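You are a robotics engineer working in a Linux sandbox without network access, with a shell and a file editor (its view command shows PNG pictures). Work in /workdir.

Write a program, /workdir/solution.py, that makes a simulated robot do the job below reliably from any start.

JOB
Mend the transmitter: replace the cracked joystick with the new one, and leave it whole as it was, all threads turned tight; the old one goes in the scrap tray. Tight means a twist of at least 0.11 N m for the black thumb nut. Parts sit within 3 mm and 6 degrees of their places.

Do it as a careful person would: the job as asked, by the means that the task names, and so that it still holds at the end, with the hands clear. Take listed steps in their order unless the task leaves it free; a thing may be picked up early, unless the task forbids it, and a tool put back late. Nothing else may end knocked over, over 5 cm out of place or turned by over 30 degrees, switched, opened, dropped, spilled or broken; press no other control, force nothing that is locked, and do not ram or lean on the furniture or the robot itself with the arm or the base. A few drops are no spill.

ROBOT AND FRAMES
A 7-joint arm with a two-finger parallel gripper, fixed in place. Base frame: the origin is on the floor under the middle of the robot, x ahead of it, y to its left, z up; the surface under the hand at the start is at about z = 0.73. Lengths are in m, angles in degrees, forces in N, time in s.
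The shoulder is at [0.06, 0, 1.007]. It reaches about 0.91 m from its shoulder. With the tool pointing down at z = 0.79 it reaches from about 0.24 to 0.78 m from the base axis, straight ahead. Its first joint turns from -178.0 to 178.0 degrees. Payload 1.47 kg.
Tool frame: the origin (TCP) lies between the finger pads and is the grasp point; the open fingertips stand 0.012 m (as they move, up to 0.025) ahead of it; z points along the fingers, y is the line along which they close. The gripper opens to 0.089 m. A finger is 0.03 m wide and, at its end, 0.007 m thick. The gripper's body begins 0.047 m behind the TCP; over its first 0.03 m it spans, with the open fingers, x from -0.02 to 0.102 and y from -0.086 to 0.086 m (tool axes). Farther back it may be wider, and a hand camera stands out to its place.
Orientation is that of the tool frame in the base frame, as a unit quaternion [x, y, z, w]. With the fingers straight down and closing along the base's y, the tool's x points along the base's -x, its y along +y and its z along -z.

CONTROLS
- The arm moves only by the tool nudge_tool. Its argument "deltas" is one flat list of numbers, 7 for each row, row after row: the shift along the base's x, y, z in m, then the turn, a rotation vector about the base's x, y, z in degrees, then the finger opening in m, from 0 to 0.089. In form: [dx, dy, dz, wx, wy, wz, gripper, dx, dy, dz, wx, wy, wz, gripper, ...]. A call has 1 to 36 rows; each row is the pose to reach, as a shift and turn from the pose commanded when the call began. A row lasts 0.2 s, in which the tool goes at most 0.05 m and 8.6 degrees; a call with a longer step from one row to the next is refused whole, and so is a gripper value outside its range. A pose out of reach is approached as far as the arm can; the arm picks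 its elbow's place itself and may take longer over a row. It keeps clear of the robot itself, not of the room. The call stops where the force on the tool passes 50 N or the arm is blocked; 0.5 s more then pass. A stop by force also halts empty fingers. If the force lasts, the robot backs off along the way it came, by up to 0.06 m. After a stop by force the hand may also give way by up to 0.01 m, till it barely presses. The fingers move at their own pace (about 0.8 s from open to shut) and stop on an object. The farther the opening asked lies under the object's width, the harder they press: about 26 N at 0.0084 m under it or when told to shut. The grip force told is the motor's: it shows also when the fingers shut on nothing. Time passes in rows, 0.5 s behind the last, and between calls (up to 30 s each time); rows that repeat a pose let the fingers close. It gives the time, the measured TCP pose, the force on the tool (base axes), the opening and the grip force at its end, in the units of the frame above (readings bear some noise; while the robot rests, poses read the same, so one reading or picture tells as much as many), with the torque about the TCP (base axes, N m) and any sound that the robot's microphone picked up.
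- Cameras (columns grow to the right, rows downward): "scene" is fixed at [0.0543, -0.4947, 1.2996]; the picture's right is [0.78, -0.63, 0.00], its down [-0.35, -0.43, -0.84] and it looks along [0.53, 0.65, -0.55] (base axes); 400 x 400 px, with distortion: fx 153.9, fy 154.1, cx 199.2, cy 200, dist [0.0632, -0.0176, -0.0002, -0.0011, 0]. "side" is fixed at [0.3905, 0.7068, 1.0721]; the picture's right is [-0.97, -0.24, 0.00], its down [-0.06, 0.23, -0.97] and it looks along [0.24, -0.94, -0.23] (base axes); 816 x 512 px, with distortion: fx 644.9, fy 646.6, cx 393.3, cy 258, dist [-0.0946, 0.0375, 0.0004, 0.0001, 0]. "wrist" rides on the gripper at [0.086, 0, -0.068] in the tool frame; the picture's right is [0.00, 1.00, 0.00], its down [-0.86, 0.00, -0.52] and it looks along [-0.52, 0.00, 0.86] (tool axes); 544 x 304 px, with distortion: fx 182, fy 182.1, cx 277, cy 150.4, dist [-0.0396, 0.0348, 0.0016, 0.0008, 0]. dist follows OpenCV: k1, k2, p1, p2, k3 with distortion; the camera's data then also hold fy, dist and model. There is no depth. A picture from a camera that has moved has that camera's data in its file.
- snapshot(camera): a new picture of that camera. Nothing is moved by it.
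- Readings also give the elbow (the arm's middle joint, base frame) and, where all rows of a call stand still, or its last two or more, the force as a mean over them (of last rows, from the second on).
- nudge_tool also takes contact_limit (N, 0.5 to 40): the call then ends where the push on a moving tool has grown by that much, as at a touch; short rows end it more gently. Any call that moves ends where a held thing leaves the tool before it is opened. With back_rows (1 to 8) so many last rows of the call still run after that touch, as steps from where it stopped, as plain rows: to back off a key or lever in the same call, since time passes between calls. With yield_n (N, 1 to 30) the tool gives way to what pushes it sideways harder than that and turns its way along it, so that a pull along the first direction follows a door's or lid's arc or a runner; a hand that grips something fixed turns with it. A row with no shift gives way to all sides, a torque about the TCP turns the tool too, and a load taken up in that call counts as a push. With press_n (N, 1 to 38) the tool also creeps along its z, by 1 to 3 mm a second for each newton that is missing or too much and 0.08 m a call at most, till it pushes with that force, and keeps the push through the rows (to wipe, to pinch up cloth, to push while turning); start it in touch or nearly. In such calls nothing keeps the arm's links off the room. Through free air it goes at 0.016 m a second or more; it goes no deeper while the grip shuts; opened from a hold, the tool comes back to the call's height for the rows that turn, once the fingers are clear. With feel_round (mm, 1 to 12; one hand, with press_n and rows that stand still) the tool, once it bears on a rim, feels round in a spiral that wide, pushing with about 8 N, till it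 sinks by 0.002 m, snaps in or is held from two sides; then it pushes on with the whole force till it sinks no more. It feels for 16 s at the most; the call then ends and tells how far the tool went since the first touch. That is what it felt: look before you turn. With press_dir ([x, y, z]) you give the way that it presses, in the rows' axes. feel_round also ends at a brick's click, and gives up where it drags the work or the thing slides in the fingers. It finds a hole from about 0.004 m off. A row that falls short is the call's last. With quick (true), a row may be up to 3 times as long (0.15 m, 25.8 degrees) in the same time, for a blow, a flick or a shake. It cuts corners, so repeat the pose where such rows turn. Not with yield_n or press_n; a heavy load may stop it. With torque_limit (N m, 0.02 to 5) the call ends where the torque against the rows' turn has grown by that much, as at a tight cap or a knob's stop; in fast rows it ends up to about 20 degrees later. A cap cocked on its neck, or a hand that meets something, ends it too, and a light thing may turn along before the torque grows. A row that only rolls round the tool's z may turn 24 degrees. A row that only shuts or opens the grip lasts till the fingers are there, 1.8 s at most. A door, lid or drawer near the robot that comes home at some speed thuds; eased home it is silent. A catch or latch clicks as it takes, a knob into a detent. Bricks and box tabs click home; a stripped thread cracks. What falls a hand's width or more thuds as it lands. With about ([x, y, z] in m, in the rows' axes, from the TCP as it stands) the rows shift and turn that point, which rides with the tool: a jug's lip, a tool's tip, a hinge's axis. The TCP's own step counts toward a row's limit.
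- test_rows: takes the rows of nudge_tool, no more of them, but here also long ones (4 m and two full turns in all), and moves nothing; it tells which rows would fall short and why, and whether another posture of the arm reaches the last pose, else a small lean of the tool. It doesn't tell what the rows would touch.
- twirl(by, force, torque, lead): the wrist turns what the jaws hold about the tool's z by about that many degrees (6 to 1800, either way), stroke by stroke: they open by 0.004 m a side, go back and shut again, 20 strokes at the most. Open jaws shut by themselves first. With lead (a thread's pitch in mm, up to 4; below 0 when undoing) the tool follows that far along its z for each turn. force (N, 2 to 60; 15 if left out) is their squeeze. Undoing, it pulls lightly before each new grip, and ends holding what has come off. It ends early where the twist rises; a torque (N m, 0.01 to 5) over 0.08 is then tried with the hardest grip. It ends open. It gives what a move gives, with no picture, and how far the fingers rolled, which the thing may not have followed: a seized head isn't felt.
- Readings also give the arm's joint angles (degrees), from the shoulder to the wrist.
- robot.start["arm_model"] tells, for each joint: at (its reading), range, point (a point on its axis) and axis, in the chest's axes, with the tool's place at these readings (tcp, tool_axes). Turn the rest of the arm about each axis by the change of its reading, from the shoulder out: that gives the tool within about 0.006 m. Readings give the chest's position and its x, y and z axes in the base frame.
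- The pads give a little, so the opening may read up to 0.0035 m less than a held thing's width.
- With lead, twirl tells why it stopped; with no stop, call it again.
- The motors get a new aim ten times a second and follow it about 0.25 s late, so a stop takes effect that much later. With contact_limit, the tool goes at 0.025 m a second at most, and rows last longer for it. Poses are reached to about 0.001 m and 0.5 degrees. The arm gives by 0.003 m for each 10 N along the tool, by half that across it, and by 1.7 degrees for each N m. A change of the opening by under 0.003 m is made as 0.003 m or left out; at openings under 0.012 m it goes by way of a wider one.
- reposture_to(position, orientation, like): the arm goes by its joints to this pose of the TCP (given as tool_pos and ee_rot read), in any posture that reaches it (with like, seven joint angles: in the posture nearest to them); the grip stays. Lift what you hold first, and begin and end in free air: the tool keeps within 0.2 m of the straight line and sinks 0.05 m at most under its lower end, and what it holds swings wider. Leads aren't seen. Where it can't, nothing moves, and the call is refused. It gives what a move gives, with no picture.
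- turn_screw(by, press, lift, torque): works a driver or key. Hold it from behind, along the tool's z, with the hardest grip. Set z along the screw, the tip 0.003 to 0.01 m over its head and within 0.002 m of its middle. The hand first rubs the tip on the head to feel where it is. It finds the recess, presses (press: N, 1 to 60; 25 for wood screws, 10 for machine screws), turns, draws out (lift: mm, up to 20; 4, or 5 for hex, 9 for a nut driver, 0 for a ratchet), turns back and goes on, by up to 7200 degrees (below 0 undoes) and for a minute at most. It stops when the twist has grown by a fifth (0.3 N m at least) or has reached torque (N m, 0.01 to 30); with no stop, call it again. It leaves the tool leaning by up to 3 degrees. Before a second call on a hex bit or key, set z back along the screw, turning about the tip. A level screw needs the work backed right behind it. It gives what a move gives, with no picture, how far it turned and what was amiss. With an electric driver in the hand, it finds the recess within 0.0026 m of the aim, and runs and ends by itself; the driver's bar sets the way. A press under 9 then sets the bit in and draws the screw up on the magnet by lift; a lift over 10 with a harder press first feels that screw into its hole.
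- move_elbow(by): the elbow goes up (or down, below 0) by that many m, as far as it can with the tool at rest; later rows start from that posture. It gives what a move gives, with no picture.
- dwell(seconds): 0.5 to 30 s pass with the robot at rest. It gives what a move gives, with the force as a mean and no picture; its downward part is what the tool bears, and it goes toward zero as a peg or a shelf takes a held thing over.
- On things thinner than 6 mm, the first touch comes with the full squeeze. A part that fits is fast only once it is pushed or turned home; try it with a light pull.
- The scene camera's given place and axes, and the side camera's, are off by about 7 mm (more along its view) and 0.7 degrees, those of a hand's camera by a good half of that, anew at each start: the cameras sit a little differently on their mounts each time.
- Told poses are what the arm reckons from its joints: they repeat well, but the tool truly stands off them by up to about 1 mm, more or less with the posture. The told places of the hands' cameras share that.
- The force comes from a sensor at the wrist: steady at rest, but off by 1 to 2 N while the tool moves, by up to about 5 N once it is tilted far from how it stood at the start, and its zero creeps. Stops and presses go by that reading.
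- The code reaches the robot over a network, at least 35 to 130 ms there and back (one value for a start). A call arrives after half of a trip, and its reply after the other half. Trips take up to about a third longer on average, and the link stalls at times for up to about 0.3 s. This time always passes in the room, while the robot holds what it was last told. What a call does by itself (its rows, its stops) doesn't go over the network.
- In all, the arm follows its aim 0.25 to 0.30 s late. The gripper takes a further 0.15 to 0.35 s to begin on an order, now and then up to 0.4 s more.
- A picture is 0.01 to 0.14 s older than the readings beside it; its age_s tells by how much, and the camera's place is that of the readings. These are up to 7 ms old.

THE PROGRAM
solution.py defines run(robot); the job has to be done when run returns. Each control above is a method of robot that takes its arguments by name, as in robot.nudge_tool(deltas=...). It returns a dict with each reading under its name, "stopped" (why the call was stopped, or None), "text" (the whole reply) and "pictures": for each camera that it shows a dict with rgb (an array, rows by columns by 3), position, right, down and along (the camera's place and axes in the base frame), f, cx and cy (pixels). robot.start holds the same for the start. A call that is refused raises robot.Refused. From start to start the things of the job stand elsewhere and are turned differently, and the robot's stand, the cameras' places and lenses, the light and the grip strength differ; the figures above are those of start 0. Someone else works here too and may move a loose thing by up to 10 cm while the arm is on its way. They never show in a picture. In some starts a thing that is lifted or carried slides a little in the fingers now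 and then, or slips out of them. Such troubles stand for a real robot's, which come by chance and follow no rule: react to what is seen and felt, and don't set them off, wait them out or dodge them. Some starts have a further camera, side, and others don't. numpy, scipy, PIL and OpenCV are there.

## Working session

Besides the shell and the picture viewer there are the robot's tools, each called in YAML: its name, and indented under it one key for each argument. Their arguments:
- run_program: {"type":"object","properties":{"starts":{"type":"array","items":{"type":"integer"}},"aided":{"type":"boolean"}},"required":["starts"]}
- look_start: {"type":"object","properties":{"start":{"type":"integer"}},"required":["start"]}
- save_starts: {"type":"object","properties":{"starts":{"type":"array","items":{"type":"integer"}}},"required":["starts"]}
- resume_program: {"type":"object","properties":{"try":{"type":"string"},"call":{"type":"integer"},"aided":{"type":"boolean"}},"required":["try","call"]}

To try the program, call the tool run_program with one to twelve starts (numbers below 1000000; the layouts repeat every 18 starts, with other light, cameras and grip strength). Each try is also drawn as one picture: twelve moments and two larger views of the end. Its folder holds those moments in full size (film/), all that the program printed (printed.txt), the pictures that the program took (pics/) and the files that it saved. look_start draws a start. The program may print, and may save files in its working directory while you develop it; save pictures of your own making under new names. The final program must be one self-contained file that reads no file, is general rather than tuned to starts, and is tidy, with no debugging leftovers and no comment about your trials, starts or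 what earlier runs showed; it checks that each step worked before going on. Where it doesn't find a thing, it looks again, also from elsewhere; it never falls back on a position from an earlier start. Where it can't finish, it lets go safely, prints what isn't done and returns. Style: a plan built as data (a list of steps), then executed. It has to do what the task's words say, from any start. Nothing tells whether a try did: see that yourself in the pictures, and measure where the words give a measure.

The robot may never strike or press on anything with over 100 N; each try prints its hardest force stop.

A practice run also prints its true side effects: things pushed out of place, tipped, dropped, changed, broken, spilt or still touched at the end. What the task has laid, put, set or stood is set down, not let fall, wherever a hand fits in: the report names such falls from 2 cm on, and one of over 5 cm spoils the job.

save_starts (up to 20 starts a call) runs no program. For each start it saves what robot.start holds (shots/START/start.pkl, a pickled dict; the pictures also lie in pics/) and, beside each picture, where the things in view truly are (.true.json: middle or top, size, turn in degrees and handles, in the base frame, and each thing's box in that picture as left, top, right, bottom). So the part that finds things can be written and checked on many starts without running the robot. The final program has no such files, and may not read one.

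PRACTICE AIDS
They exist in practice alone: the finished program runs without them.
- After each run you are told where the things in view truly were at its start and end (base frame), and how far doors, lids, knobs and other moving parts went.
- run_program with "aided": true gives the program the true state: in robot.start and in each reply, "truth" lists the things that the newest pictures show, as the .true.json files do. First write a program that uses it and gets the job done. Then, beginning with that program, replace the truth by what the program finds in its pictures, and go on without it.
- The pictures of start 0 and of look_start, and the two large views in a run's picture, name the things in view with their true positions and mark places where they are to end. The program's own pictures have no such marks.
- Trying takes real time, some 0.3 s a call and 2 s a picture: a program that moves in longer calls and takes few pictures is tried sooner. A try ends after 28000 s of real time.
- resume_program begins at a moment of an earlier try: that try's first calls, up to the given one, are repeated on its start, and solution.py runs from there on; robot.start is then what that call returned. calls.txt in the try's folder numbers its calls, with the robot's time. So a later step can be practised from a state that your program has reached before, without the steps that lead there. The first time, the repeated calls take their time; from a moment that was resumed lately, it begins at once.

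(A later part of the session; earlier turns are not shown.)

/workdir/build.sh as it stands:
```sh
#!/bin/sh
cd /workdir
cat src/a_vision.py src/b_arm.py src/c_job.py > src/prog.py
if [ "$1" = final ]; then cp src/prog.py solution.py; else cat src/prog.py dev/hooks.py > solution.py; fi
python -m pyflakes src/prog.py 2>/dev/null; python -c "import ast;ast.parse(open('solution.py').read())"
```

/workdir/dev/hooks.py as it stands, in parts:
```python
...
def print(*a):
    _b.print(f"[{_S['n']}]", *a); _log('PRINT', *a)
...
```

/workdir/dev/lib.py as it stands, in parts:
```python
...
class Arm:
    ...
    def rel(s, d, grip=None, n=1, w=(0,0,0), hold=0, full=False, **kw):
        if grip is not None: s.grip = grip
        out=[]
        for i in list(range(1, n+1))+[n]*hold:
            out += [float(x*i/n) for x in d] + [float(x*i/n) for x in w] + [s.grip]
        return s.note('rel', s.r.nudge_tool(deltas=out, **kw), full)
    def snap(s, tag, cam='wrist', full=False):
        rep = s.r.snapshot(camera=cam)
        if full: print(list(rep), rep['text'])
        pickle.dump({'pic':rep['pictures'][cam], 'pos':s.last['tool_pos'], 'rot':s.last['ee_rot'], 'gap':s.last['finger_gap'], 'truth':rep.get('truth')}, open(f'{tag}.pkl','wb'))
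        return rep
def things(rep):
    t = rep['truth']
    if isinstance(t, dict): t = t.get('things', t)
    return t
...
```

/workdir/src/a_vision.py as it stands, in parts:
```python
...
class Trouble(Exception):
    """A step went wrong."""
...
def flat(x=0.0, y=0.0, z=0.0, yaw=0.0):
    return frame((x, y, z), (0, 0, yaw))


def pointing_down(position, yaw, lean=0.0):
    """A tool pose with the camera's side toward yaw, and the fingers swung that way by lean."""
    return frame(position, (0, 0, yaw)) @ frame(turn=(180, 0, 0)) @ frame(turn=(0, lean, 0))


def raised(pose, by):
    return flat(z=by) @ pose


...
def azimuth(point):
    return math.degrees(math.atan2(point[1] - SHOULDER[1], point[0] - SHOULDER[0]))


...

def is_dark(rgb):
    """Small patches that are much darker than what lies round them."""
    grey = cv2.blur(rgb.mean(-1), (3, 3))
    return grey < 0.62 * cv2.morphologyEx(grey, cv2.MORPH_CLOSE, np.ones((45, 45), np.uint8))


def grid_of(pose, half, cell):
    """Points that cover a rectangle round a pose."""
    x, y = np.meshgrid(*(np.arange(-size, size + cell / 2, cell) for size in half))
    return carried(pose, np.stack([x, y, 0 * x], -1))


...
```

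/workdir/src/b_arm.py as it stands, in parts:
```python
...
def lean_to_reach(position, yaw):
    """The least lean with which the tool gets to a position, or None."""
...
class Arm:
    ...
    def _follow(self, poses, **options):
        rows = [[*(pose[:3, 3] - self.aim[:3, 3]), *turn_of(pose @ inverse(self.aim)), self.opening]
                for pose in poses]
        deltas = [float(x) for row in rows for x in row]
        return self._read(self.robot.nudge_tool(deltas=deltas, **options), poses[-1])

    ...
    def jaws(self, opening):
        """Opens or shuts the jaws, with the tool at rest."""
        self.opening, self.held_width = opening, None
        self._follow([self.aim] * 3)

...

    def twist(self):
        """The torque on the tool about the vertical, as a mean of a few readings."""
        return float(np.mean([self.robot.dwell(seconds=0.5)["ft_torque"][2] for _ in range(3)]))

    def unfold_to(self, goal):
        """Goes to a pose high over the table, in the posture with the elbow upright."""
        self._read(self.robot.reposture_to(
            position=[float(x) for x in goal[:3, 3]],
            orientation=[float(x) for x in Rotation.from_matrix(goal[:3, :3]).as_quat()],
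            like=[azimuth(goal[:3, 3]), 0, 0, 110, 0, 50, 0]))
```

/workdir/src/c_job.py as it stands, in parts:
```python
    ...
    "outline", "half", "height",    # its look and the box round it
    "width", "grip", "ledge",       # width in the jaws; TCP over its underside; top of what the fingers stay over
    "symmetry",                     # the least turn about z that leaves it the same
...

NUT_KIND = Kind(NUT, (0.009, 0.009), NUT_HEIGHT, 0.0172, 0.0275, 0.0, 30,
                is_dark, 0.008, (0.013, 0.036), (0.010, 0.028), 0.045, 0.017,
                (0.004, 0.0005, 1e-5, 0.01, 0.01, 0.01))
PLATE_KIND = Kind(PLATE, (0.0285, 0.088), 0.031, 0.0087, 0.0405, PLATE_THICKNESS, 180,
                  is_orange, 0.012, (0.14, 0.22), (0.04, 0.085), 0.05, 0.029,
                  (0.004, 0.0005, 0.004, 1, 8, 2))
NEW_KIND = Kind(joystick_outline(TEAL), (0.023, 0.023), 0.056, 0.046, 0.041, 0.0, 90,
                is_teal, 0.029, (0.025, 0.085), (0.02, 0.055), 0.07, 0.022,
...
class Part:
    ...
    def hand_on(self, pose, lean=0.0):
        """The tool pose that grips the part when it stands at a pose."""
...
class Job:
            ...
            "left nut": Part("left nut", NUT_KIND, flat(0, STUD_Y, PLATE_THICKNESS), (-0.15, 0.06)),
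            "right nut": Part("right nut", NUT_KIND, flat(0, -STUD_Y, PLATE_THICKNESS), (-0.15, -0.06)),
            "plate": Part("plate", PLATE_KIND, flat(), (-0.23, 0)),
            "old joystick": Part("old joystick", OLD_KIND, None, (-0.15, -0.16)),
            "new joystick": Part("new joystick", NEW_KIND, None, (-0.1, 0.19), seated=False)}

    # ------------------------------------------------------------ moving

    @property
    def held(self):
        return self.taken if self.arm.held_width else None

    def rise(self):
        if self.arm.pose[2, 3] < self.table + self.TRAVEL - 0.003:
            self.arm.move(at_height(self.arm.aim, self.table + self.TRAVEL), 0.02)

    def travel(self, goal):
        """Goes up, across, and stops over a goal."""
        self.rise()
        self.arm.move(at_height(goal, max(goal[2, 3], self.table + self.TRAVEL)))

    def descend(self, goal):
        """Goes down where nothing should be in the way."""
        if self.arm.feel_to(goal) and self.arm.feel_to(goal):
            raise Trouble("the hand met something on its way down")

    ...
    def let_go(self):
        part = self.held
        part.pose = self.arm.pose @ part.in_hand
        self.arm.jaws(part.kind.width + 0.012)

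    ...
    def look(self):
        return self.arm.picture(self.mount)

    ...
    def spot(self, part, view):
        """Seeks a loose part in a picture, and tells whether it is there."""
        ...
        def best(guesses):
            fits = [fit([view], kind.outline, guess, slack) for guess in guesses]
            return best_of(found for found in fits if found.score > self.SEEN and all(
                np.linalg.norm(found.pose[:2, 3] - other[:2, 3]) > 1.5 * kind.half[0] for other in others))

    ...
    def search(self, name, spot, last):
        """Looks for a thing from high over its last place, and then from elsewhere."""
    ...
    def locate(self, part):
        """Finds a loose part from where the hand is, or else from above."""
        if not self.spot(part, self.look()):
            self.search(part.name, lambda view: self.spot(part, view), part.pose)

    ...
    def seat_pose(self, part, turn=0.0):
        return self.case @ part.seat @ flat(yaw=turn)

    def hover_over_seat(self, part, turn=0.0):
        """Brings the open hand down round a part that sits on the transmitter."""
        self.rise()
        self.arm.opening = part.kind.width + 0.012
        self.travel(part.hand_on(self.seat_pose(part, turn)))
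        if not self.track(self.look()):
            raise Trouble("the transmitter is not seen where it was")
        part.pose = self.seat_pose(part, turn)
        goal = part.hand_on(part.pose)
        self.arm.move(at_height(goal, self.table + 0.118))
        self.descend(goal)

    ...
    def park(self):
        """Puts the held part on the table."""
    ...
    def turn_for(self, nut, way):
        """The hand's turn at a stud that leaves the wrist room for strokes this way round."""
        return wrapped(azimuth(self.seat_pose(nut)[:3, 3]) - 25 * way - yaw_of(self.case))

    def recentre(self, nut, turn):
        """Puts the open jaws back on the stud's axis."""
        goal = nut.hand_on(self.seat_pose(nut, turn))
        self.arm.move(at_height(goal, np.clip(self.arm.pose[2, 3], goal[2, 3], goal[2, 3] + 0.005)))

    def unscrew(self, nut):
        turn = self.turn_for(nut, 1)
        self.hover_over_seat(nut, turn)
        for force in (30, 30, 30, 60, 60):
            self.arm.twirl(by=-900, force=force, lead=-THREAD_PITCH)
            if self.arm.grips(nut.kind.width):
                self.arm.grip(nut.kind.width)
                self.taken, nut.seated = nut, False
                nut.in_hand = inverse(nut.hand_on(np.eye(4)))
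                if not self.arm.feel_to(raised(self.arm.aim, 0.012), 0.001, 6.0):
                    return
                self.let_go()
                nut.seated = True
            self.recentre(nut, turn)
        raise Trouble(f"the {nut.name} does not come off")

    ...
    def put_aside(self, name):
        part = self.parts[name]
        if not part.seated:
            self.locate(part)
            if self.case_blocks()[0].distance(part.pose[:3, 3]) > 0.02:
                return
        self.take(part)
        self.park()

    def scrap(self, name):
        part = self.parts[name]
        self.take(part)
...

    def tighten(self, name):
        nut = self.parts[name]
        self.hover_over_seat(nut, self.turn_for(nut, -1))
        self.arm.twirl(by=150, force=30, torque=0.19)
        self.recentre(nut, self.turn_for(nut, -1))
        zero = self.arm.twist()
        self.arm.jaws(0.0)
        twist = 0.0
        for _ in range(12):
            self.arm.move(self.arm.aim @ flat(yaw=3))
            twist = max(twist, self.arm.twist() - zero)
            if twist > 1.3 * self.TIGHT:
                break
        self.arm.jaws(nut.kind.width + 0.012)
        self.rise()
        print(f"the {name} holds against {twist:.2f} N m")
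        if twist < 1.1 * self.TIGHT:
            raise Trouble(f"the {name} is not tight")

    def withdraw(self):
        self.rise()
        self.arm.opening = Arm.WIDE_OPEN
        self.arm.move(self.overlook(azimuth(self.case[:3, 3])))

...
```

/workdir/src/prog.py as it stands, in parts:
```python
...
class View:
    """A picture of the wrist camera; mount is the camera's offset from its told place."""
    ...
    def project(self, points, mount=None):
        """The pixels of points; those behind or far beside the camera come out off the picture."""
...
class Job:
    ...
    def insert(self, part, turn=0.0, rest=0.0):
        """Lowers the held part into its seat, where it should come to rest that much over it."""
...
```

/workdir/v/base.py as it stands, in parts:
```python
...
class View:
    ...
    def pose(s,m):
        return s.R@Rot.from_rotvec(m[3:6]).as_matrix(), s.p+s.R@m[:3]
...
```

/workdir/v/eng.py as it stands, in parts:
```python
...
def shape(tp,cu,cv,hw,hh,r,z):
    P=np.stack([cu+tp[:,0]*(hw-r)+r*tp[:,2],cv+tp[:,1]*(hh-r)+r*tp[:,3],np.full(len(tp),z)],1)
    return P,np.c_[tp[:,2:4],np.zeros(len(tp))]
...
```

```bash
cd /workdir && sed -E 's/ j \[[^]]*\]//; s/ p \[[^]]*\]//' runs/009_start0/printed.txt | grep -v "0.461" | head -36 | cut -c1-130; sed -E 's/ j \[[^]]*\]//; s/ p \[[^]]*\]//' runs/010_start0/printed.txt | grep -v -E "0.461|grey" | head -12 | cut -c1-180
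```

```text
1 rel t 725.2 yaw -50.8 F [0.3, 0.1, 0.1] T [-0.05, 0.04, 0.03] gap 0.0279 0.1  
2 rel t 726.8 yaw -50.9 F [0.4, 0.1, 0.2] T [0.0, 0.01, 0.05] gap 0.0167 25.5  
back
3 rel t 727.8 yaw -46.0 F [1.2, 0.9, 0.1] T [-0.13, 0.15, -0.06] gap 0.0167 26.1  
4 rel t 728.8 yaw -40.7 F [0.0, -0.1, 0.5] T [-0.07, 0.06, -0.02] gap 0.0167 25.7  
5 rel t 729.8 yaw -35.7 F [0.7, 0.1, 0.3] T [-0.07, 0.09, 0.02] gap 0.0167 25.8  
6 rel t 730.8 yaw -30.8 F [-0.1, 0.0, 0.1] T [-0.01, -0.02, -0.03] gap 0.0167 25.7  
7 rel t 731.8 yaw -25.7 F [0.7, 0.7, -0.1] T [-0.09, 0.01, 0.0] gap 0.0167 26.1  
8 rel t 732.9 yaw -20.6 F [0.8, 0.1, 0.1] T [0.01, 0.06, 0.0] gap 0.0167 26.0  
     black thumb nut [0.621, 0.065, 0.789] 91.0 0 [0.783, 0.796]
fwd
9 rel t 733.9 yaw -25.5 F [-0.4, -0.3, 0.1] T [0.04, -0.01, 0.05] gap 0.0167 25.6  
10 rel t 734.9 yaw -30.7 F [0.1, -0.1, 0.0] T [-0.04, 0.02, 0.03] gap 0.0167 25.9  
11 rel t 736.0 yaw -35.6 F [-0.2, 0.5, 0.2] T [-0.06, 0.02, 0.06] gap 0.0167 26.1  
     black thumb nut [0.621, 0.065, 0.789] 76.0 0 [0.783, 0.796]
12 rel t 737.0 yaw -40.3 F [0.9, -0.1, 0.0] T [-0.04, 0.02, 0.08] gap 0.0163 26.4  
13 rel t 738.0 yaw -45.5 F [-0.7, 0.6, 0.8] T [-0.11, 0.03, 0.1] gap 0.0167 26.2  
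14 rel t 739.0 yaw -50.3 F [1.4, 0.1, -0.3] T [-0.12, -0.09, 0.11] gap 0.0167 26.3  
     black thumb nut [0.622, 0.065, 0.789] 64.0 0 [0.783, 0.796]
15 rel t 740.1 yaw -55.3 F [-0.3, 0.3, 0.6] T [-0.08, -0.01, 0.18] gap 0.0167 25.5  
16 rel t 741.1 yaw -60.3 F [-0.2, 0.3, 0.8] T [-0.09, 0.1, 0.15] gap 0.0167 25.7  
17 rel t 742.1 yaw -65.2 F [0.7, 0.6, 0.5] T [0.0, 0.07, 0.16] gap 0.0173 25.9  
     black thumb nut [0.622, 0.065, 0.789] 53.0 0 [0.783, 0.796]
18 rel t 743.2 yaw -70.4 F [2.2, 2.0, 0.0] T [-0.02, 0.1, 0.15] gap 0.0177 25.8  
19 rel t 744.2 yaw -75.5 F [2.9, 1.9, -0.1] T [-0.02, -0.02, 0.2] gap 0.0181 25.9  
20 rel t 745.2 yaw -80.5 F [3.6, 2.0, -0.1] T [-0.06, 0.09, 0.15] gap 0.0181 25.6  
     black thumb nut [0.622, 0.065, 0.789] 52.0 0 [0.783, 0.796]
21 rel t 746.2 yaw -85.4 F [2.1, 2.0, 0.2] T [-0.1, -0.08, 0.1] gap 0.0181 26.0  
22 rel t 747.3 yaw -90.5 F [0.2, -0.1, 0.2] T [-0.04, 0.04, 0.04] gap 0.0177 25.8  
23 rel t 748.3 yaw -95.5 F [0.0, 0.9, 0.4] T [-0.11, 0.0, 0.02] gap 0.0177 26.3  
     black thumb nut [0.622, 0.065, 0.789] 52.0 0 [0.783, 0.796]
24 rel t 749.3 yaw -100.8 F [-1.0, 0.3, 0.6] T [-0.08, -0.03, -0.03] gap 0.0173 26.2  
25 rel t 750.4 yaw -105.3 F [0.6, 0.7, -0.2] T [-0.09, 0.08, 0.12] gap 0.0163 26.0  
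26 rel t 751.4 yaw -110.3 F [1.1, 0.1, -0.1] T [-0.06, -0.04, 0.23] gap 0.0173 26.1  
     black thumb nut [0.623, 0.065, 0.789] 52.0 0 [0.783, 0.796]
27 rel t 752.4 yaw -115.2 F [1.3, -0.3, 0.3] T [0.01, 0.09, 0.14] gap 0.0177 26.1  
1 twirl 0.15 t 736.0 yaw -55.2 F [0.5, 0.2, -0.4] T [-0.06, 0.06, 0.03] gap 0.026 0.1 STOP the twist at the wrist rose to the torque asked for
[('fingers rolled', 1.0), ('strokes', 2)]
     black thumb nut [0.622, 0.065, 0.789] 57.0 0 [0.783, 0.796]
2 twirl 0.20 t 748.6 yaw -60.8 F [0.3, 0.0, 0.0] T [-0.03, 0.03, 0.03] gap 0.026 0.2 STOP the twist at the wrist rose to the torque asked for
[('fingers rolled', 1.0), ('strokes', 2)]
     black thumb nut [0.623, 0.065, 0.789] 53.0 0 [0.783, 0.796]
3 twirl 0.20 t 761.1 yaw -63.1 F [0.4, 0.5, -0.1] T [-0.1, 0.04, 0.03] gap 0.026 0.0 STOP the twist at the wrist rose to the torque asked for
[('fingers rolled', 1.0), ('strokes', 2)]
     black thumb nut [0.623, 0.065, 0.789] 52.0 0 [0.783, 0.796]
4 twirl 0.25 t 788.4 yaw -62.7 F [0.1, 0.1, 0.1] T [-0.05, -0.01, 0.02] gap 0.026 0.1  
[('fingers rolled', 180.0), ('strokes', 4)]
     black thumb nut [0.623, 0.065, 0.789] 50.0 0 [0.783, 0.796]
```

```bash
cd /workdir && awk '/STEP take the left nut/,/STEP take the face/' runs/014_start2/log.txt | sed -E 's/ j \[[^]]*\]//; s/(tx|plate|cracked_joy|new_joy|oil_can|leaflet|transmitter_|[a-z_]*tray)\[[^]]*\] y-?[0-9]+ t[0-9]+//g; s/the force on the tool changed.*//' | cut -c1-200 | head -90
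```

```text
== STEP take the left nut off call 29
30 nudge  t52 (662.1 -359.3 865.4 y-55.8 t0.2) g 0.0296 F [0.0, 0.0, 0.1] Tz 0.0   
31 snap   nut[662, -359, 783] y-135 t0 nut[556, -465, 783] y-135 t0   transmitter_ 
    track (True, '(609.5 -412.2 770.7 y-45.0 t0.0)', ([0.94], 1))
32 nudge  t53 (662.8 -359.0 848.5 y-55.8 t0.2) g 0.0296 F [0.0, 0.3, 0.2] Tz -0.01   
33 nudge {'contact_limit': 4.0} t55 (662.8 -359.1 811.5 y-55.8 t0.2) g 0.0296 F [0.2, 0.0, 0.3] Tz 0.0   
34 twirl {'by': -900, 'force': 30, 'lead': -0.8} t123 (661.8 -359.2 812.9 y124.2 t0.2) g 0.0269 F [0.1, 0.5, 0.1] Tz 0.01 -900.0  
35 nudge  t128 (662.3 -359.6 813.0 y-32.3 t0.2) g 0.0269 F [0.2, 0.3, 0.2] Tz 0.01   
36 nudge  t129 (662.2 -358.7 813.0 y-55.7 t0.2) g 0.0269 F [0.2, 0.1, 0.2] Tz 0.01   
37 twirl {'by': -900, 'force': 30, 'lead': -0.8} t196 (662.2 -359.0 815.1 y124.2 t0.5) g 0.026 F [0.3, 0.3, 0.1] Tz 0.0 -900.0  
38 nudge  t200 (662.5 -359.3 815.4 y-32.3 t0.1) g 0.026 F [0.2, 0.2, 0.3] Tz 0.0   
39 nudge  t202 (662.4 -359.2 814.7 y-55.8 t0.2) g 0.026 F [0.2, 0.4, 0.1] Tz 0.0   
40 twirl {'by': -900, 'force': 30, 'lead': -0.8} t224 (661.9 -359.4 821.2 y133.9 t0.0) g 0.0168 F [0.1, 0.2, 0.1] Tz 0.0 -370.0 STOP it has come off its thread and is still held 
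41 nudge  t225 (661.9 -359.4 821.0 y133.9 t0.0) g 0.0168 F [0.1, 0.1, 0.0] Tz 0.0   
42 nudge {'contact_limit': 6.0} t229 (662.2 -359.1 833.1 y133.9 t0.0) g 0.0168 F [0.1, 0.3, 0.0] Tz 0.0   
    free_place (545.0 -265.0 730.5 y-45.0 t0.0)
43 nudge  t230 (662.1 -359.4 865.4 y134.1 t0.0) g 0.0168 F [0.2, 0.2, 0.0] Tz 0.0   
44 nudge  t234 (560.0 -277.5 864.3 y-21.4 t0.1) g 0.0 F [0.1, 0.2, -0.1] Tz 0.0  STOP stopped in row 20: the held thing left the tool; the commanded pose is now the measured on heard: thud
PRINT trouble: the part slipped out of the fingers
45 nudge  t236 (560.2 -277.3 864.2 y-21.3 t0.0) g 0.008 F [0.1, 0.2, 0.0] Tz 0.0   
== STEP take the left nut off call 45
46 snap   nut[567, -283, 730] y104 t0 nut[557, -465, 783] y-135 t0   transmitter_ 
    spot ('left nut', False, '(662.6 -359.2 783.7 y-55.8 t0.0)', ([0.42, 0.34, 0.2, 0.0], 4))
47 nudge  t238 (540.8 -287.1 1051.2 y-30.6 t19.9) g 0.008 F [-0.1, 0.4, 0.0] Tz -0.02   
48 snap   nut[567, -283, 730] y104 t0 nut[557, -465, 783] y-135 t0   transmitter_
    spot ('left nut', True, '(648.8 -626.7 730.5 y148.0 t0.0)', ([0.64, 0.49, 0.32, 0.29], 4))
== STEP take the right nut off call 48
49 nudge  t241 (556.7 -465.4 866.0 y-68.2 t0.2) g 0.0287 F [0.0, 0.2, 0.3] Tz 0.0   
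50 snap   nut[567, -283, 730] y104 t0 nut[557, -465, 783] y-135 t0   transmitter_ 
    track (True, '(609.2 -412.1 770.5 y-44.9 t0.0)', ([0.94], 1))
51 nudge  t242 (555.8 -465.1 848.4 y-68.2 t0.2) g 0.0287 F [0.2, 0.2, 0.2] Tz 0.01   
52 nudge {'contact_limit': 4.0} t245 (556.1 -465.3 811.8 y-68.2 t0.2) g 0.0287 F [0.1, 0.0, 0.7] Tz 0.0  STOP stopped in row 10: 
53 nudge {'contact_limit': 4.0} t246 (556.1 -465.3 811.6 y-67.8 t0.4) g 0.0287 F [-0.2, 0.5, 2.0] Tz 0.02   
54 twirl {'by': -900, 'force': 30, 'lead': -0.8} t312 (555.7 -465.5 812.1 y112.2 t0.6) g 0.026 F [0.2, 0.3, 0.1] Tz 0.01 -900.0  
55 nudge  t317 (556.2 -465.3 812.5 y-44.5 t0.4) g 0.026 F [0.2, 0.3, 0.3] Tz 0.0   
56 nudge  t318 (556.6 -465.2 811.9 y-67.7 t0.1) g 0.026 F [0.2, 0.2, 0.2] Tz 0.01   
57 twirl {'by': -900, 'force': 30, 'lead': -0.8} t386 (555.3 -464.7 814.0 y112.2 t0.6) g 0.026 F [0.0, 0.1, 0.1] Tz 0.0 -900.0  
58 nudge  t390 (556.1 -465.8 814.5 y-44.8 t0.1) g 0.026 F [0.0, 0.1, 0.0] Tz 0.0   
59 nudge  t392 (556.6 -464.7 813.7 y-68.0 t0.3) g 0.026 F [0.1, 0.0, 0.2] Tz 0.01   
60 twirl {'by': -900, 'force': 30, 'lead': -0.8} t414 (555.9 -465.4 819.4 y121.8 t0.3) g 0.0163 F [0.1, 0.1, 0.0] Tz 0.0 -370.0 STOP it has come off its thread and is still held 
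61 nudge  t415 (555.9 -465.4 819.3 y121.8 t0.3) g 0.0163 F [0.1, 0.0, -0.1] Tz 0.0   
62 nudge {'contact_limit': 6.0} t419 (555.6 -465.5 831.5 y121.8 t0.3) g 0.0163 F [0.1, 0.2, 0.1] Tz 0.01   
    free_place (460.0 -350.0 730.5 y-44.9 t0.0)
63 nudge  t420 (556.0 -465.3 865.9 y121.8 t0.2) g 0.0163 F [0.1, -0.1, -0.2] Tz 0.01   
64 nudge  t425 (464.5 -355.1 865.7 y-36.5 t0.1) g 0.0163 F [0.1, 0.0, -0.1] Tz 0.0   
65 nudge  t426 (459.8 -350.1 865.6 y-44.5 t0.2) g 0.0163 F [0.1, -0.1, 0.1] Tz 0.01   
66 snap   nut[567, -283, 730] y104 t0 nut[460, -349, 839] y68 t0    transmitter_
    check_grip ('right nut', '(-2.6 -0.3 0.0 | 0.0 0.0 -0.0)', '(458.2 -348.5 838.1 y-44.6 t0.1)', ([1.0], 1))
67 nudge {'contact_limit': 4.0} t431 (461.8 -351.7 769.9 y-45.0 t0.1) g 0.0139 F [0.0, 0.2, -0.1] Tz 0.01   
68 nudge {'contact_limit': 3.0} t435 (462.1 -351.8 754.1 y-45.0 t0.1) g 0.0139 F [0.0, 0.1, 0.3] Tz 0.01   
    lower -3.9
69 nudge  t437 (462.5 -351.9 755.4 y-45.0 t0.1) g 0.0287 F [0.5, 0.2, 2.7] Tz 0.0   
70 nudge  t439 (461.8 -352.3 865.7 y-45.0 t0.2) g 0.0287 F [0.1, 0.1, 0.1] Tz 0.01   
71 snap   nut[567, -283, 730] y104 t0 nut[465, -348, 727] y136 t90    transmitter_
    spot ('right nut', False, '(460.1 -350.2 726.6 y-45.0 t0.1)', ([0.57, 0.57, 0.41], 3))
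72 nudge  t441 (480.9 -369.0 1049.9 y-41.3 t19.7) g 0.0287 F [0.1, 0.1, 0.0] Tz 0.0   
73 snap   nut[567, -283, 730] y104 t0 nut[465, -348, 727] y136 t90    transmitter_
    spot ('right nut', False, '(460.1 -350.2 726.6 y-45.0 t0.1)', ([0.53, 0.41, 0.4, 0.38], 5))
74 nudge  t443 (597.5 -155.9 1050.3 y-16.0 t20.1) g 0.0287 F [0.0, 0.0, -0.1] Tz 0.01   
75 snap   nut[567, -283, 730] y104 t0 nut[465, -348, 727] y136 t90  
    spot ('right nut', True, '(464.9 -348.6 730.5 y-45.0 t0.0)', ([0.62, 0.62, 0.62, 0.44], 9))
== STEP take the face plate off call 75
```

View /workdir/runs/014_start2/film.png

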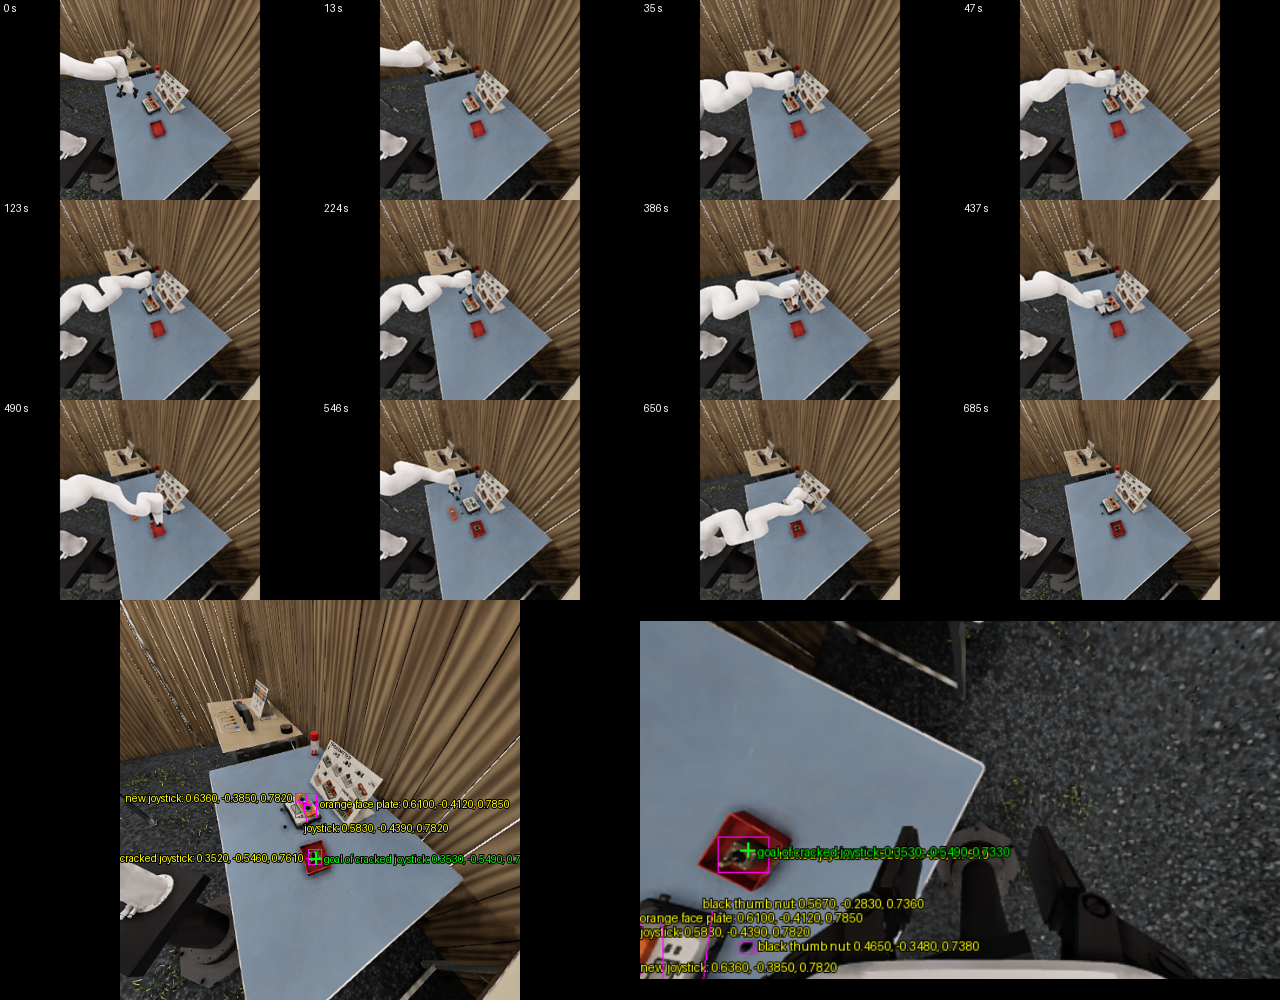

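```bash
cd /workdir/v && cat > n1.py <<'E'
import sys,pickle; sys.path.insert(0,'../src')
from prog import *
def load(f): return pickle.load(open(f,'rb'))
def VV(f):
    d=load(f'../runs/{f}.pkl'); v=View(d['pic'],d['gap'],d['mount']); v.d=d; return v
def crop(v,p,r=24,sc=7,g=.55):
    c=v.project(np.array(p)).round().astype(int)
    im=np.pad(np.clip(v.rgb,0,255),((300,300),(300,300),(0,0)))[c[1]+300-r:c[1]+300+r,c[0]+300-r:c[0]+300+r,::-1]
    if im.shape[:2]!=(2*r,2*r): im=np.zeros((2*r,2*r,3))
    im=(255*(im/255.)**g).astype(np.uint8)
    return cv2.resize(im,None,fx=sc,fy=sc,interpolation=cv2.INTER_CUBIC)
def tile(ims,cols):
    ims=ims+[ims[0]*0]*(-len(ims)%cols)
    return np.vstack([np.hstack(ims[i:i+cols]) for i in range(0,len(ims),cols)])
def nuts(v): return [t for t in v.d['truth'] if 'nut' in t['name']]
if __name__=='__main__':
    ims=[]
    for f,k in (('014_start2/p046',0),('014_start2/p048',0),('014_start2/p066',1),('014_start2/p071',1),('014_start2/p073',1),('014_start2/p075',1),('014_start0/p149',0),('014_start0/p151',0)):
        v=VV(f); t=nuts(v)[k]; print(f,t); ims.append(crop(v,t['centre']))
    cv2.imwrite('../a.png',tile(ims,4))
E
python n1.py
```

```text
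014_start2/p046 {'name': 'black thumb nut', 'centre': [0.567, -0.283, 0.736], 'size': [0.018, 0.018, 0.013], 'yaw': 104.0, 'tilt': 0, 'foot_top_z': [0.73, 0.743]}
014_start2/p048 {'name': 'black thumb nut', 'centre': [0.567, -0.283, 0.736], 'size': [0.018, 0.018, 0.013], 'yaw': 104.0, 'tilt': 0, 'foot_top_z': [0.73, 0.743]}
014_start2/p066 {'name': 'black thumb nut', 'centre': [0.46, -0.349, 0.846], 'size': [0.018, 0.018, 0.013], 'yaw': 68.0, 'tilt': 0, 'foot_top_z': [0.839, 0.853]}
014_start2/p071 {'name': 'black thumb nut', 'centre': [0.465, -0.348, 0.738], 'size': [0.018, 0.018, 0.013], 'yaw': 136.0, 'tilt': 90, 'foot_top_z': [0.727, 0.75]}
014_start2/p073 {'name': 'black thumb nut', 'centre': [0.465, -0.348, 0.738], 'size': [0.018, 0.018, 0.013], 'yaw': 136.0, 'tilt': 90, 'foot_top_z': [0.727, 0.75]}
014_start2/p075 {'name': 'black thumb nut', 'centre': [0.465, -0.348, 0.738], 'size': [0.018, 0.018, 0.013], 'yaw': 136.0, 'tilt': 90, 'foot_top_z': [0.727, 0.75]}
014_start0/p149 {'name': 'black thumb nut', 'centre': [0.47, 0.05, 0.736], 'size': [0.018, 0.018, 0.013], 'yaw': 112.0, 'tilt': 0, 'foot_top_z': [0.73, 0.743]}
014_start0/p151 {'name': 'black thumb nut', 'centre': [0.47, 0.05, 0.736], 'size': [0.018, 0.018, 0.013], 'yaw': 112.0, 'tilt': 0, 'foot_top_z': [0.73, 0.743]}
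```

View /workdir/a.png

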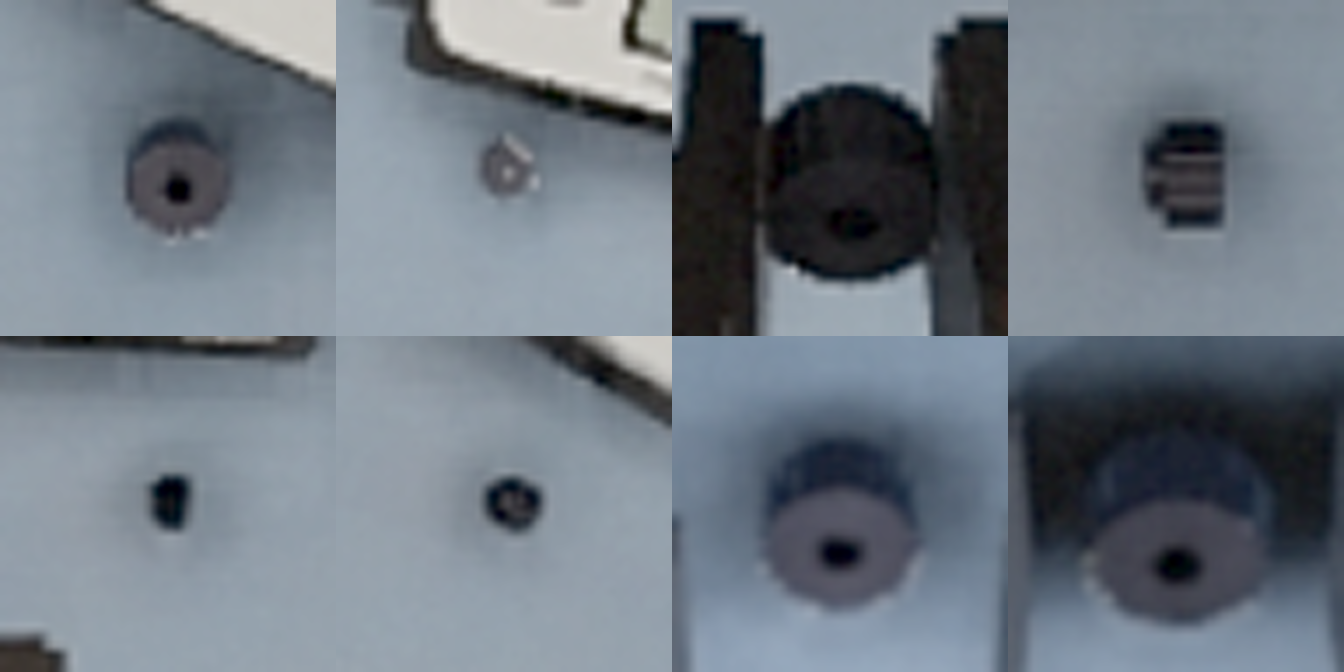

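```bash
cd /workdir && awk '/STEP take the face/,/STEP screw the left/' runs/014_start2/log.txt | grep -E "STEP|check_grip|lower|PRINT|STOP|heard|spot " | sed -E 's/ j \[[^]]*\]//; s/the force on the tool changed.*//' | cut -c1-170 | head -60; head -c 1500 runs/014_start2/printed.txt
```

```text
== STEP take the face plate off call 75
    check_grip ('plate', '(-0.1 -0.3 -0.3 | 0.1 0.4 0.0)', '(609.2 -412.4 770.6 y-44.9 t0.6)', ([0.82], 1))
    check_grip ('plate', '(0.0 -0.3 -0.4 | 0.0 0.5 0.3)', '(445.5 -249.3 824.6 y-44.6 t0.3)', ([0.88], 1))
87 nudge {'contact_limit': 3.0} t467 (445.8 -249.6 775.5 y-44.8 t0.6) g 0.0088 F [0.4, 0.1, 0.3] Tz 0.01  STOP stopped in row 11: 
88 nudge {'contact_limit': 3.0} t468 (445.0 -249.8 775.6 y-45.3 t0.6) g 0.0088 F [-0.1, 0.1, 0.5] Tz 0.01  STOP stopped in row 4: 
89 nudge {'contact_limit': 3.0} t469 (445.4 -249.8 775.6 y-45.3 t0.6) g 0.0088 F [0.1, 0.2, 0.6] Tz 0.01  STOP stopped in row 3: 
    lower 4.2
    spot ('plate', True, '(445.6 -250.1 730.3 y-45.2 t0.0)', ([1.0], 1))
== STEP put the cracked joystick in the tray call 92
    check_grip ('old joystick', '(0.9 -0.4 -0.1 | -0.4 -0.8 0.2)', '(636.9 -385.0 754.6 y45.2 t0.8)', ([0.81], 1))
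    check_grip ('old joystick', '(-1.3 -0.5 -1.7 | -0.3 0.9 0.2)', '(351.9 -548.0 822.6 y-54.5 t0.9)', ([0.67, 0.67, 0.66, 0.65], 13))
104 nudge {'contact_limit': 3.0} t499 (350.8 -546.3 775.3 y-55.0 t1.1) g 0.0461 F [0.2, -0.2, 0.5] Tz 0.02  STOP stopped in row 17: 
    lower -1.0
    spot ('old joystick', True, '(351.6 -546.8 733.6 y-54.6 t0.0)', ([0.84], 1))
== STEP fit the new joystick call 107
    spot ('new joystick', True, '(765.0 -304.8 730.5 y-6.8 t0.0)', ([0.94], 1))
    spot ('new joystick', True, '(765.0 -304.9 730.5 y-6.9 t0.0)', ([0.87], 1))
    spot ('new joystick', True, '(765.3 -304.9 730.4 y83.0 t0.0)', ([0.7, 0.69, 0.43, 0.41], 4))
    check_grip ('new joystick', '(-2.1 -0.4 10.1 | 13.6 14.2 89.4)', '(765.5 -305.3 730.5 y83.1 t0.5)', ([0.66, 0.66, 0.66, 0.66], 13))
    check_grip ('new joystick', '(-2.2 -0.2 10.2 | 14.1 14.0 89.2)', '(645.0 -205.3 835.1 y-44.9 t0.6)', ([0.61, 0.61, 0.61, 0.61], 13))
122 nudge {'contact_limit': 3.0} t533 (650.5 -199.9 760.9 y-134.8 t18.0) g 0.0461 F [0.5, 0.4, 0.6] Tz 0.02  STOP stopped in row 16: 
    lower 0.4
    spot ('new joystick', True, '(645.0 -204.7 730.5 y-44.7 t0.0)', ([0.9], 1))
    spot ('new joystick', True, '(645.3 -204.8 730.5 y45.3 t0.0)', ([0.96], 1))
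    spot ('new joystick', True, '(645.6 -204.8 730.5 y45.2 t0.0)', ([0.92], 1))
    spot ('new joystick', True, '(645.8 -204.9 730.2 y45.1 t0.0)', ([0.88], 1))
    check_grip ('new joystick', '(0.0 -0.2 0.5 | 0.1 -0.1 0.2)', '(645.9 -204.6 730.5 y45.4 t0.4)', ([0.85], 1))
    check_grip ('new joystick', '(-0.1 -0.2 0.4 | 0.2 -0.1 0.2)', '(635.0 -385.6 824.8 y44.6 t0.3)', ([0.85], 1))
    check_grip ('new joystick', '(-0.0 -0.2 0.4 | 0.1 -0.2 0.2)', '(635.8 -385.9 776.8 y44.9 t0.1)', ([0.86], 1))
141 nudge {'contact_limit': 3.0} t565 (635.8 -385.3 795.5 y44.8 t0.3) g 0.0461 F [0.3, 0.0, 0.5] Tz 0.01  STOP stopped in row 24: 
    lower 0.5
== STEP put the face plate back call 144
    spot ('plate', True, '(445.5 -250.2 730.4 y-45.2 t0.0)', ([0.99], 1))
    spot ('plate', False, '(445.5 -250.2 730.4 y-45.2 t0.0)', ([0.0], 1))
    spot ('plate', False, '(445.5 -250.2 730.4 y-45.2 t0.0)', ([0.0], 1))
    spot ('plate', False, '(445.5 -250.2 730.4 y-45.2 t0.0)', ([0.0], 1))
    spot ('plate', True, '(387.8 -212.0 730.5 y134.7 t0.0)', ([0.8, 0.0], 2))
    spot ('plate', True, '(388.4 -211.9 730.6 y-44.9 t0.0)', ([1.0], 1))
    spot ('plate', True, '(388.2 -212.1 730.2 y-45.0 t0.0)', ([0.98], 1))
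    spot ('plate', True, '(388.2 -211.8 730.3 y-44.9 t0.0)', ([0.98], 1))
    check_grip ('plate', '(-0.8 -0.3 0.1 | -0.0 0.5 0.2)', '(388.3 -211.6 730.2 y-44.9 t0.5)', ([0.95], 1))
    check_grip ('plate', '(-0.7 -0.2 0.0 | -0.1 0.7 0.4)', '(609.5 -412.5 824.5 y-44.7 t0.2)', ([0.9], 1))
    check_grip ('plate', '(-0.8 -0.3 0.0 | -0.0 0.3 0.3)', '(609.3 -412.9 799.1 y-44.8 t0.2)', ([0.96], 1))
172 nudge {'contact_limit': 3.0} t614 (609.6 -412.8 811.2 y-45.4 t0.5) g 0.0088 F [0.3, 0.2, 0.5] Tz 0.02  STOP stopped in row 31: 
    lower 0.3
== STEP screw the left nut on call 175
[44] trouble: the part slipped out of the fingers
[189] trouble: the left nut is nowhere to be seen
[207] trouble: the left nut is out of reach
[208] trouble: the left nut is out of reach
[209] trouble: the left nut is out of reach
[210] trouble: the left nut is out of reach
[211] not done: screw the left nut on; screw the right nut on; tighten the left nut; tighten the right nut; take the hand away
```

```bash
cd /workdir && python - <<'E'
import pickle
s=pickle.load(open('shots/9/start.pkl','rb'))
for j in s['arm_model']['joints'] if 'joints' in s['arm_model'] else s['arm_model'].items(): print(j)
E
cat > dev/e12.py <<'E'
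def run(robot):
    a = Arm(robot); a.grip=0.0
    a.note=lambda tag,rep,full=False: (setattr(a,'last',rep),rep)[1]
    for k in range(11):
        r=a.rel([0,0,-0.008],n=2,contact_limit=4.0)
        rep=a.snap('s%d'%k)
        t=[t for t in things(rep) if 'nut' in t['name']]
        t=min(t,key=lambda t:np.linalg.norm(np.array(t['centre'])-a.pos))
        print(r['time_s'],r['tool_pos'],r['finger_gap'],r['grasp_force'],r['contact_force'],np.round((np.array(t['centre'])-a.pos)*1e3,1),t['yaw'],t['tilt'],r['stopped'])
E
cat dev/lib.py dev/e12.py > solution.py
```

```text
('at', [-29.47, 0.97, -3.53, 107.7, 0.06, 71.34, 146.96])
('range', [[-175.0, 175.0], [-116.0, 118.0], [-175.0, 175.0], [-3.0, 181.0], [-175.0, 175.0], [-95.0, 178.0], [-175.0, 175.0]])
('point', [[0.06, 0.0, 0.0], [0.06, 0.0, 0.0], [0.0643, -0.0024, 0.293], [0.1083, -0.031, 0.2921], [0.4013, -0.2213, 0.2559], [0.4013, -0.2213, 0.2559], [0.465, -0.2627, 0.1589]])
('axis', [[0.0, 0.0, 1.0], [0.4919, 0.8706, 0.0], [0.0147, -0.0083, 0.9999], [0.5446, 0.8387, -0.001], [0.7944, -0.5162, -0.3201], [0.5448, 0.8385, -0.0001], [-0.0001, 0.0, -1.0]])
('slides', [False, False, False, False, False, False, False])
('tcp', [0.465, -0.2627, 0.0091])
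('tool_axes', [[-1.0, -0.0005, 0.0001], [-0.0005, 1.0, 0.0], [-0.0001, 0.0, -1.0]])
```

resume_program:
  try: "014_start2"
  call: 66
  aided: true

```text
start 2: the program ran to its end; ended at 437 s after 22 calls; force stops 0; side effects: trainer nut1 is still touched; picture: runs/016_start2/film.png
truly, at the start (base frame, m): new joystick middle [0.765, -0.304, 0.758], turned -97.0 degrees; joystick middle [0.583, -0.439, 0.782], turned -135.0 degrees; orange face plate middle [0.609, -0.412, 0.785], turned -135.0 degrees; black thumb nut middle [0.662, -0.359, 0.789], turned -135.0 degrees; black thumb nut middle [0.556, -0.465, 0.789], turned -135.0 degrees; cracked joystick middle [0.636, -0.385, 0.782], turned -135.0 degrees; scrap tray inside top [0.353, -0.549, 0.733], turned -145.0 degrees; grey transmitter middle [0.605, -0.407, 0.765], turned -135.0 degrees; scrap tray middle [0.353, -0.549, 0.742], turned -145.0 degrees
truly, at the end (base frame, m): new joystick middle [0.765, -0.304, 0.758], turned -97.0 degrees; joystick middle [0.583, -0.439, 0.782], turned -135.0 degrees; orange face plate middle [0.609, -0.412, 0.785], turned -135.0 degrees; black thumb nut middle [0.567, -0.283, 0.736], turned 104.0 degrees; black thumb nut middle [0.46, -0.349, 0.798], turned 68.0 degrees; cracked joystick middle [0.636, -0.385, 0.782], turned -135.0 degrees; scrap tray inside top [0.353, -0.549, 0.733], turned -145.0 degrees; grey transmitter middle [0.605, -0.408, 0.765], turned -135.0 degrees; scrap tray middle [0.353, -0.549, 0.742], turned -145.0 degrees; transmitter leaflet middle [0.764, -0.565, 0.863], turned -137.0 degrees
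426.6 [0.4602, -0.3503, 0.8577] 0.0163 17.8 [0.1, 0.0, 0.3] [ -0.2   1.3 -16.7] 68.0 0 None
427.6 [0.4603, -0.3505, 0.8496] 0.0139 24.3 [0.3, 0.0, 0.3] [-0.3  1.5 20.4] 68.0 0 None
428.7 [0.4603, -0.3504, 0.8413] 0.0139 24.4 [0.1, 0.0, 0.1] [-0.3  1.4 20.7] 68.0 0 None
429.7 [0.4601, -0.3503, 0.8331] 0.0139 24.8 [0.3, 0.1, 0.3] [-0.1  1.3 20.9] 68.0 0 None
430.8 [0.4602, -0.3503, 0.8254] 0.0139 24.1 [0.0, 0.1, 0.2] [-0.2  0.3 20.6] 68.0 0 None
431.8 [0.4599, -0.3498, 0.8175] 0.0139 24.4 [0.1, 0.1, 0.0] [ 0.1  0.8 20.5] 68.0 0 None
432.9 [0.4601, -0.3503, 0.8093] 0.0139 24.3 [0.2, 0.2, 0.2] [-0.1  1.3 20.7] 68.0 0 None
433.9 [0.4602, -0.3502, 0.8015] 0.0139 24.7 [0.1, 0.2, 0.2] [-0.2  1.2 20.5] 68.0 0 None
434.9 [0.4603, -0.3504, 0.794] 0.0139 24.4 [0.3, 0.3, 0.2] [-0.3  1.4 21. ] 68.0 0 None
436.0 [0.4604, -0.35, 0.7855] 0.0139 24.4 [0.1, 0.0, 0.0] [-0.4  1.  20.5] 68.0 0 None
437.0 [0.4603, -0.35, 0.7773] 0.0139 24.1 [0.1, 0.1, 0.1] [-0.3  1.  20.7] 68.0 0 None
```

```bash
cd /workdir && python - <<'E'
import re
p='src/c_job.py'; s=open(p).read()
def rep(a,b,cnt=1):
    global s
    assert s.count(a)>=1,a
    s=s.replace(a,b) if cnt==0 else s.replace(a,b,cnt)
# tighten
i=s.index("    def tighten(self"); j=s.index("    def withdraw")
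s=s[:i]+'''    def tighten(self, name):
        """Turns the nut on until the fingers ride over its corners, and reads the twist."""
        nut = self.parts[name]
        self.hover_over_seat(nut, self.turn_for(nut, -1))
        zero = self.arm.twist
        self.arm.jaws(0.0)
        twists = [self.arm.roll(4) - zero for _ in range(28)]
        self.arm.jaws(nut.kind.opening)
        self.rise()
        twist = np.convolve(twists, np.ones(3) / 3, "valid").max()
        print(f"the {name} holds against {twist:.2f} N m")
        if twist < 1.15 * self.TIGHT:
            raise Trouble(f"the {name} is not tight")

'''+s[j:]
rep('''"width", "grip", "ledge",       # width in the jaws;''','''"width", "opening",             # its width in the jaws; the opening to come down round it
    "grip", "ledge",                #''')
rep("NUT_HEIGHT, 0.0172, 0.0275, 0.0, 30,\n                is_dark,","NUT_HEIGHT, 0.0172, 0.0255, 0.0275, 0.0, 30,\n                stands_out,")
rep("0.031, 0.0087, 0.0405,","0.031, 0.0087, 0.021, 0.0405,")
rep("0.056, 0.046, 0.041,","0.056, 0.046, 0.058, 0.041,")
rep("self.arm.jaws(part.kind.width + 0.012)","self.arm.jaws(part.kind.opening)\n        self.taken = None")
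rep("self.arm.opening = part.kind.width + 0.012","self.arm.opening = part.kind.opening")
rep("goal = part.hand_on(part.pose)\n","goal = raised(part.hand_on(part.pose), 0.0015 * (part.kind is NUT_KIND))\n")
rep("goal = nut.hand_on(self.seat_pose(nut, turn))\n","goal = raised(nut.hand_on(self.seat_pose(nut, turn)), 0.0015)\n")
rep("goal[2, 3] + 0.005)))","goal[2, 3] + 0.004)))")
rep('''            nut.seated = True
        for _ in range(5):''','''            nut.seated, self.taken = True, None
        for _ in range(5):''')
rep("found.score > self.SEEN and all(","found.score > (0.75 if kind is NUT_KIND else self.SEEN) and all(")
rep('''        if not self.spot(part, self.look()):
            self.search(part.name''','''        if self.spot(part, self.look()):
            return
        self.rise()
        self.arm.opening = Arm.WIDE_OPEN
        for turn in (0, 70, -70):
            place, yaw = (*part.pose[:2, 3], self.table + 0.15), azimuth(part.pose[:3, 3]) + turn
            lean = lean_to_reach(place, yaw)
            if lean is not None:
                self.travel(pointing_down(place, yaw, lean))
                if self.spot(part, self.look()):
                    return
        if True:
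            self.search(part.name''')
rep('''            self.park()
        self.arm.jaws(min(''','''            self.park()
        elif self.taken:
            self.taken.pose, self.taken = self.arm.pose @ self.taken.in_hand, None
        self.arm.jaws(min(''')
rep('''        self.rise()
        self.arm.opening = kind.width + 0.014
        for _ in range(6):
''','''        self.rise()
        for _ in range(6):
            self.arm.opening = kind.width + 0.014
''')
open(p,'w').write(s)
p='src/b_arm.py'; s=open(p).read()
i=s.index("    def twist(self)"); j=s.index("    def unfold_to")
s=s[:i]+'''    @property
    def twist(self):
        return self.reply["ft_torque"][2]

    def roll(self, by):
        """Turns the tool a little about its z, and gives the twist on it."""
        self._follow([self.aim @ flat(yaw=by)])
        return self.twist

'''+s[j:]
open(p,'w').write(s)
p='src/a_vision.py'; s=open(p).read()
i=s.index("def is_dark"); j=s.index("def grid_of")
s=s[:i]+'''def stands_out(rgb):
    """Small patches that are darker than what lies round them."""
    grey = cv2.blur(rgb.mean(-1), (3, 3))
    return grey < 0.72 * cv2.morphologyEx(grey, cv2.MORPH_CLOSE, np.ones((45, 45), np.uint8))


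'''+s[j:]
open(p,'w').write(s)
E
./build.sh; cat v/sum.py
```

```text
import sys,re,glob
for d in sorted(glob.glob('/workdir/runs/%s_start*'%sys.argv[1]),key=lambda x:int(x.split('start')[-1])):
    L=open(d+'/log.txt').read().split('\n')
    print('##',d.split('/')[-1],[l[4:70] for l in L if 'mount (' in l][-1:])
    print('  lower',[l.split()[1] for l in L if l.startswith('    lower')],'h',[l.split("'")[1] for l in L if 'height_of' in l])
    print('  twirl',[re.search(r'\] (-?[\d.]+) (STOP.{0,14})?',l[l.index(' j ['):]).group(0)[2:].replace('STOP it has come','off').replace('STOP the twist at','T').replace('.0 ','') for l in L if ' twirl ' in l])
    J=[eval(l[l.index(' j [')+3:l.index(']',l.index(' j ['))+1]) for l in L if ' j [' in l]
    print('  max|j3|',max(abs(j[2]) for j in J),'min j6',min(j[5] for j in J),'min j4',min(j[3] for j in J),'max j4',max(j[3] for j in J),'sounds',[l.split()[0]+l[l.rindex(']')+1:][-70:] for l in L if 'sound' in l or 'heard' in l][:5])
```

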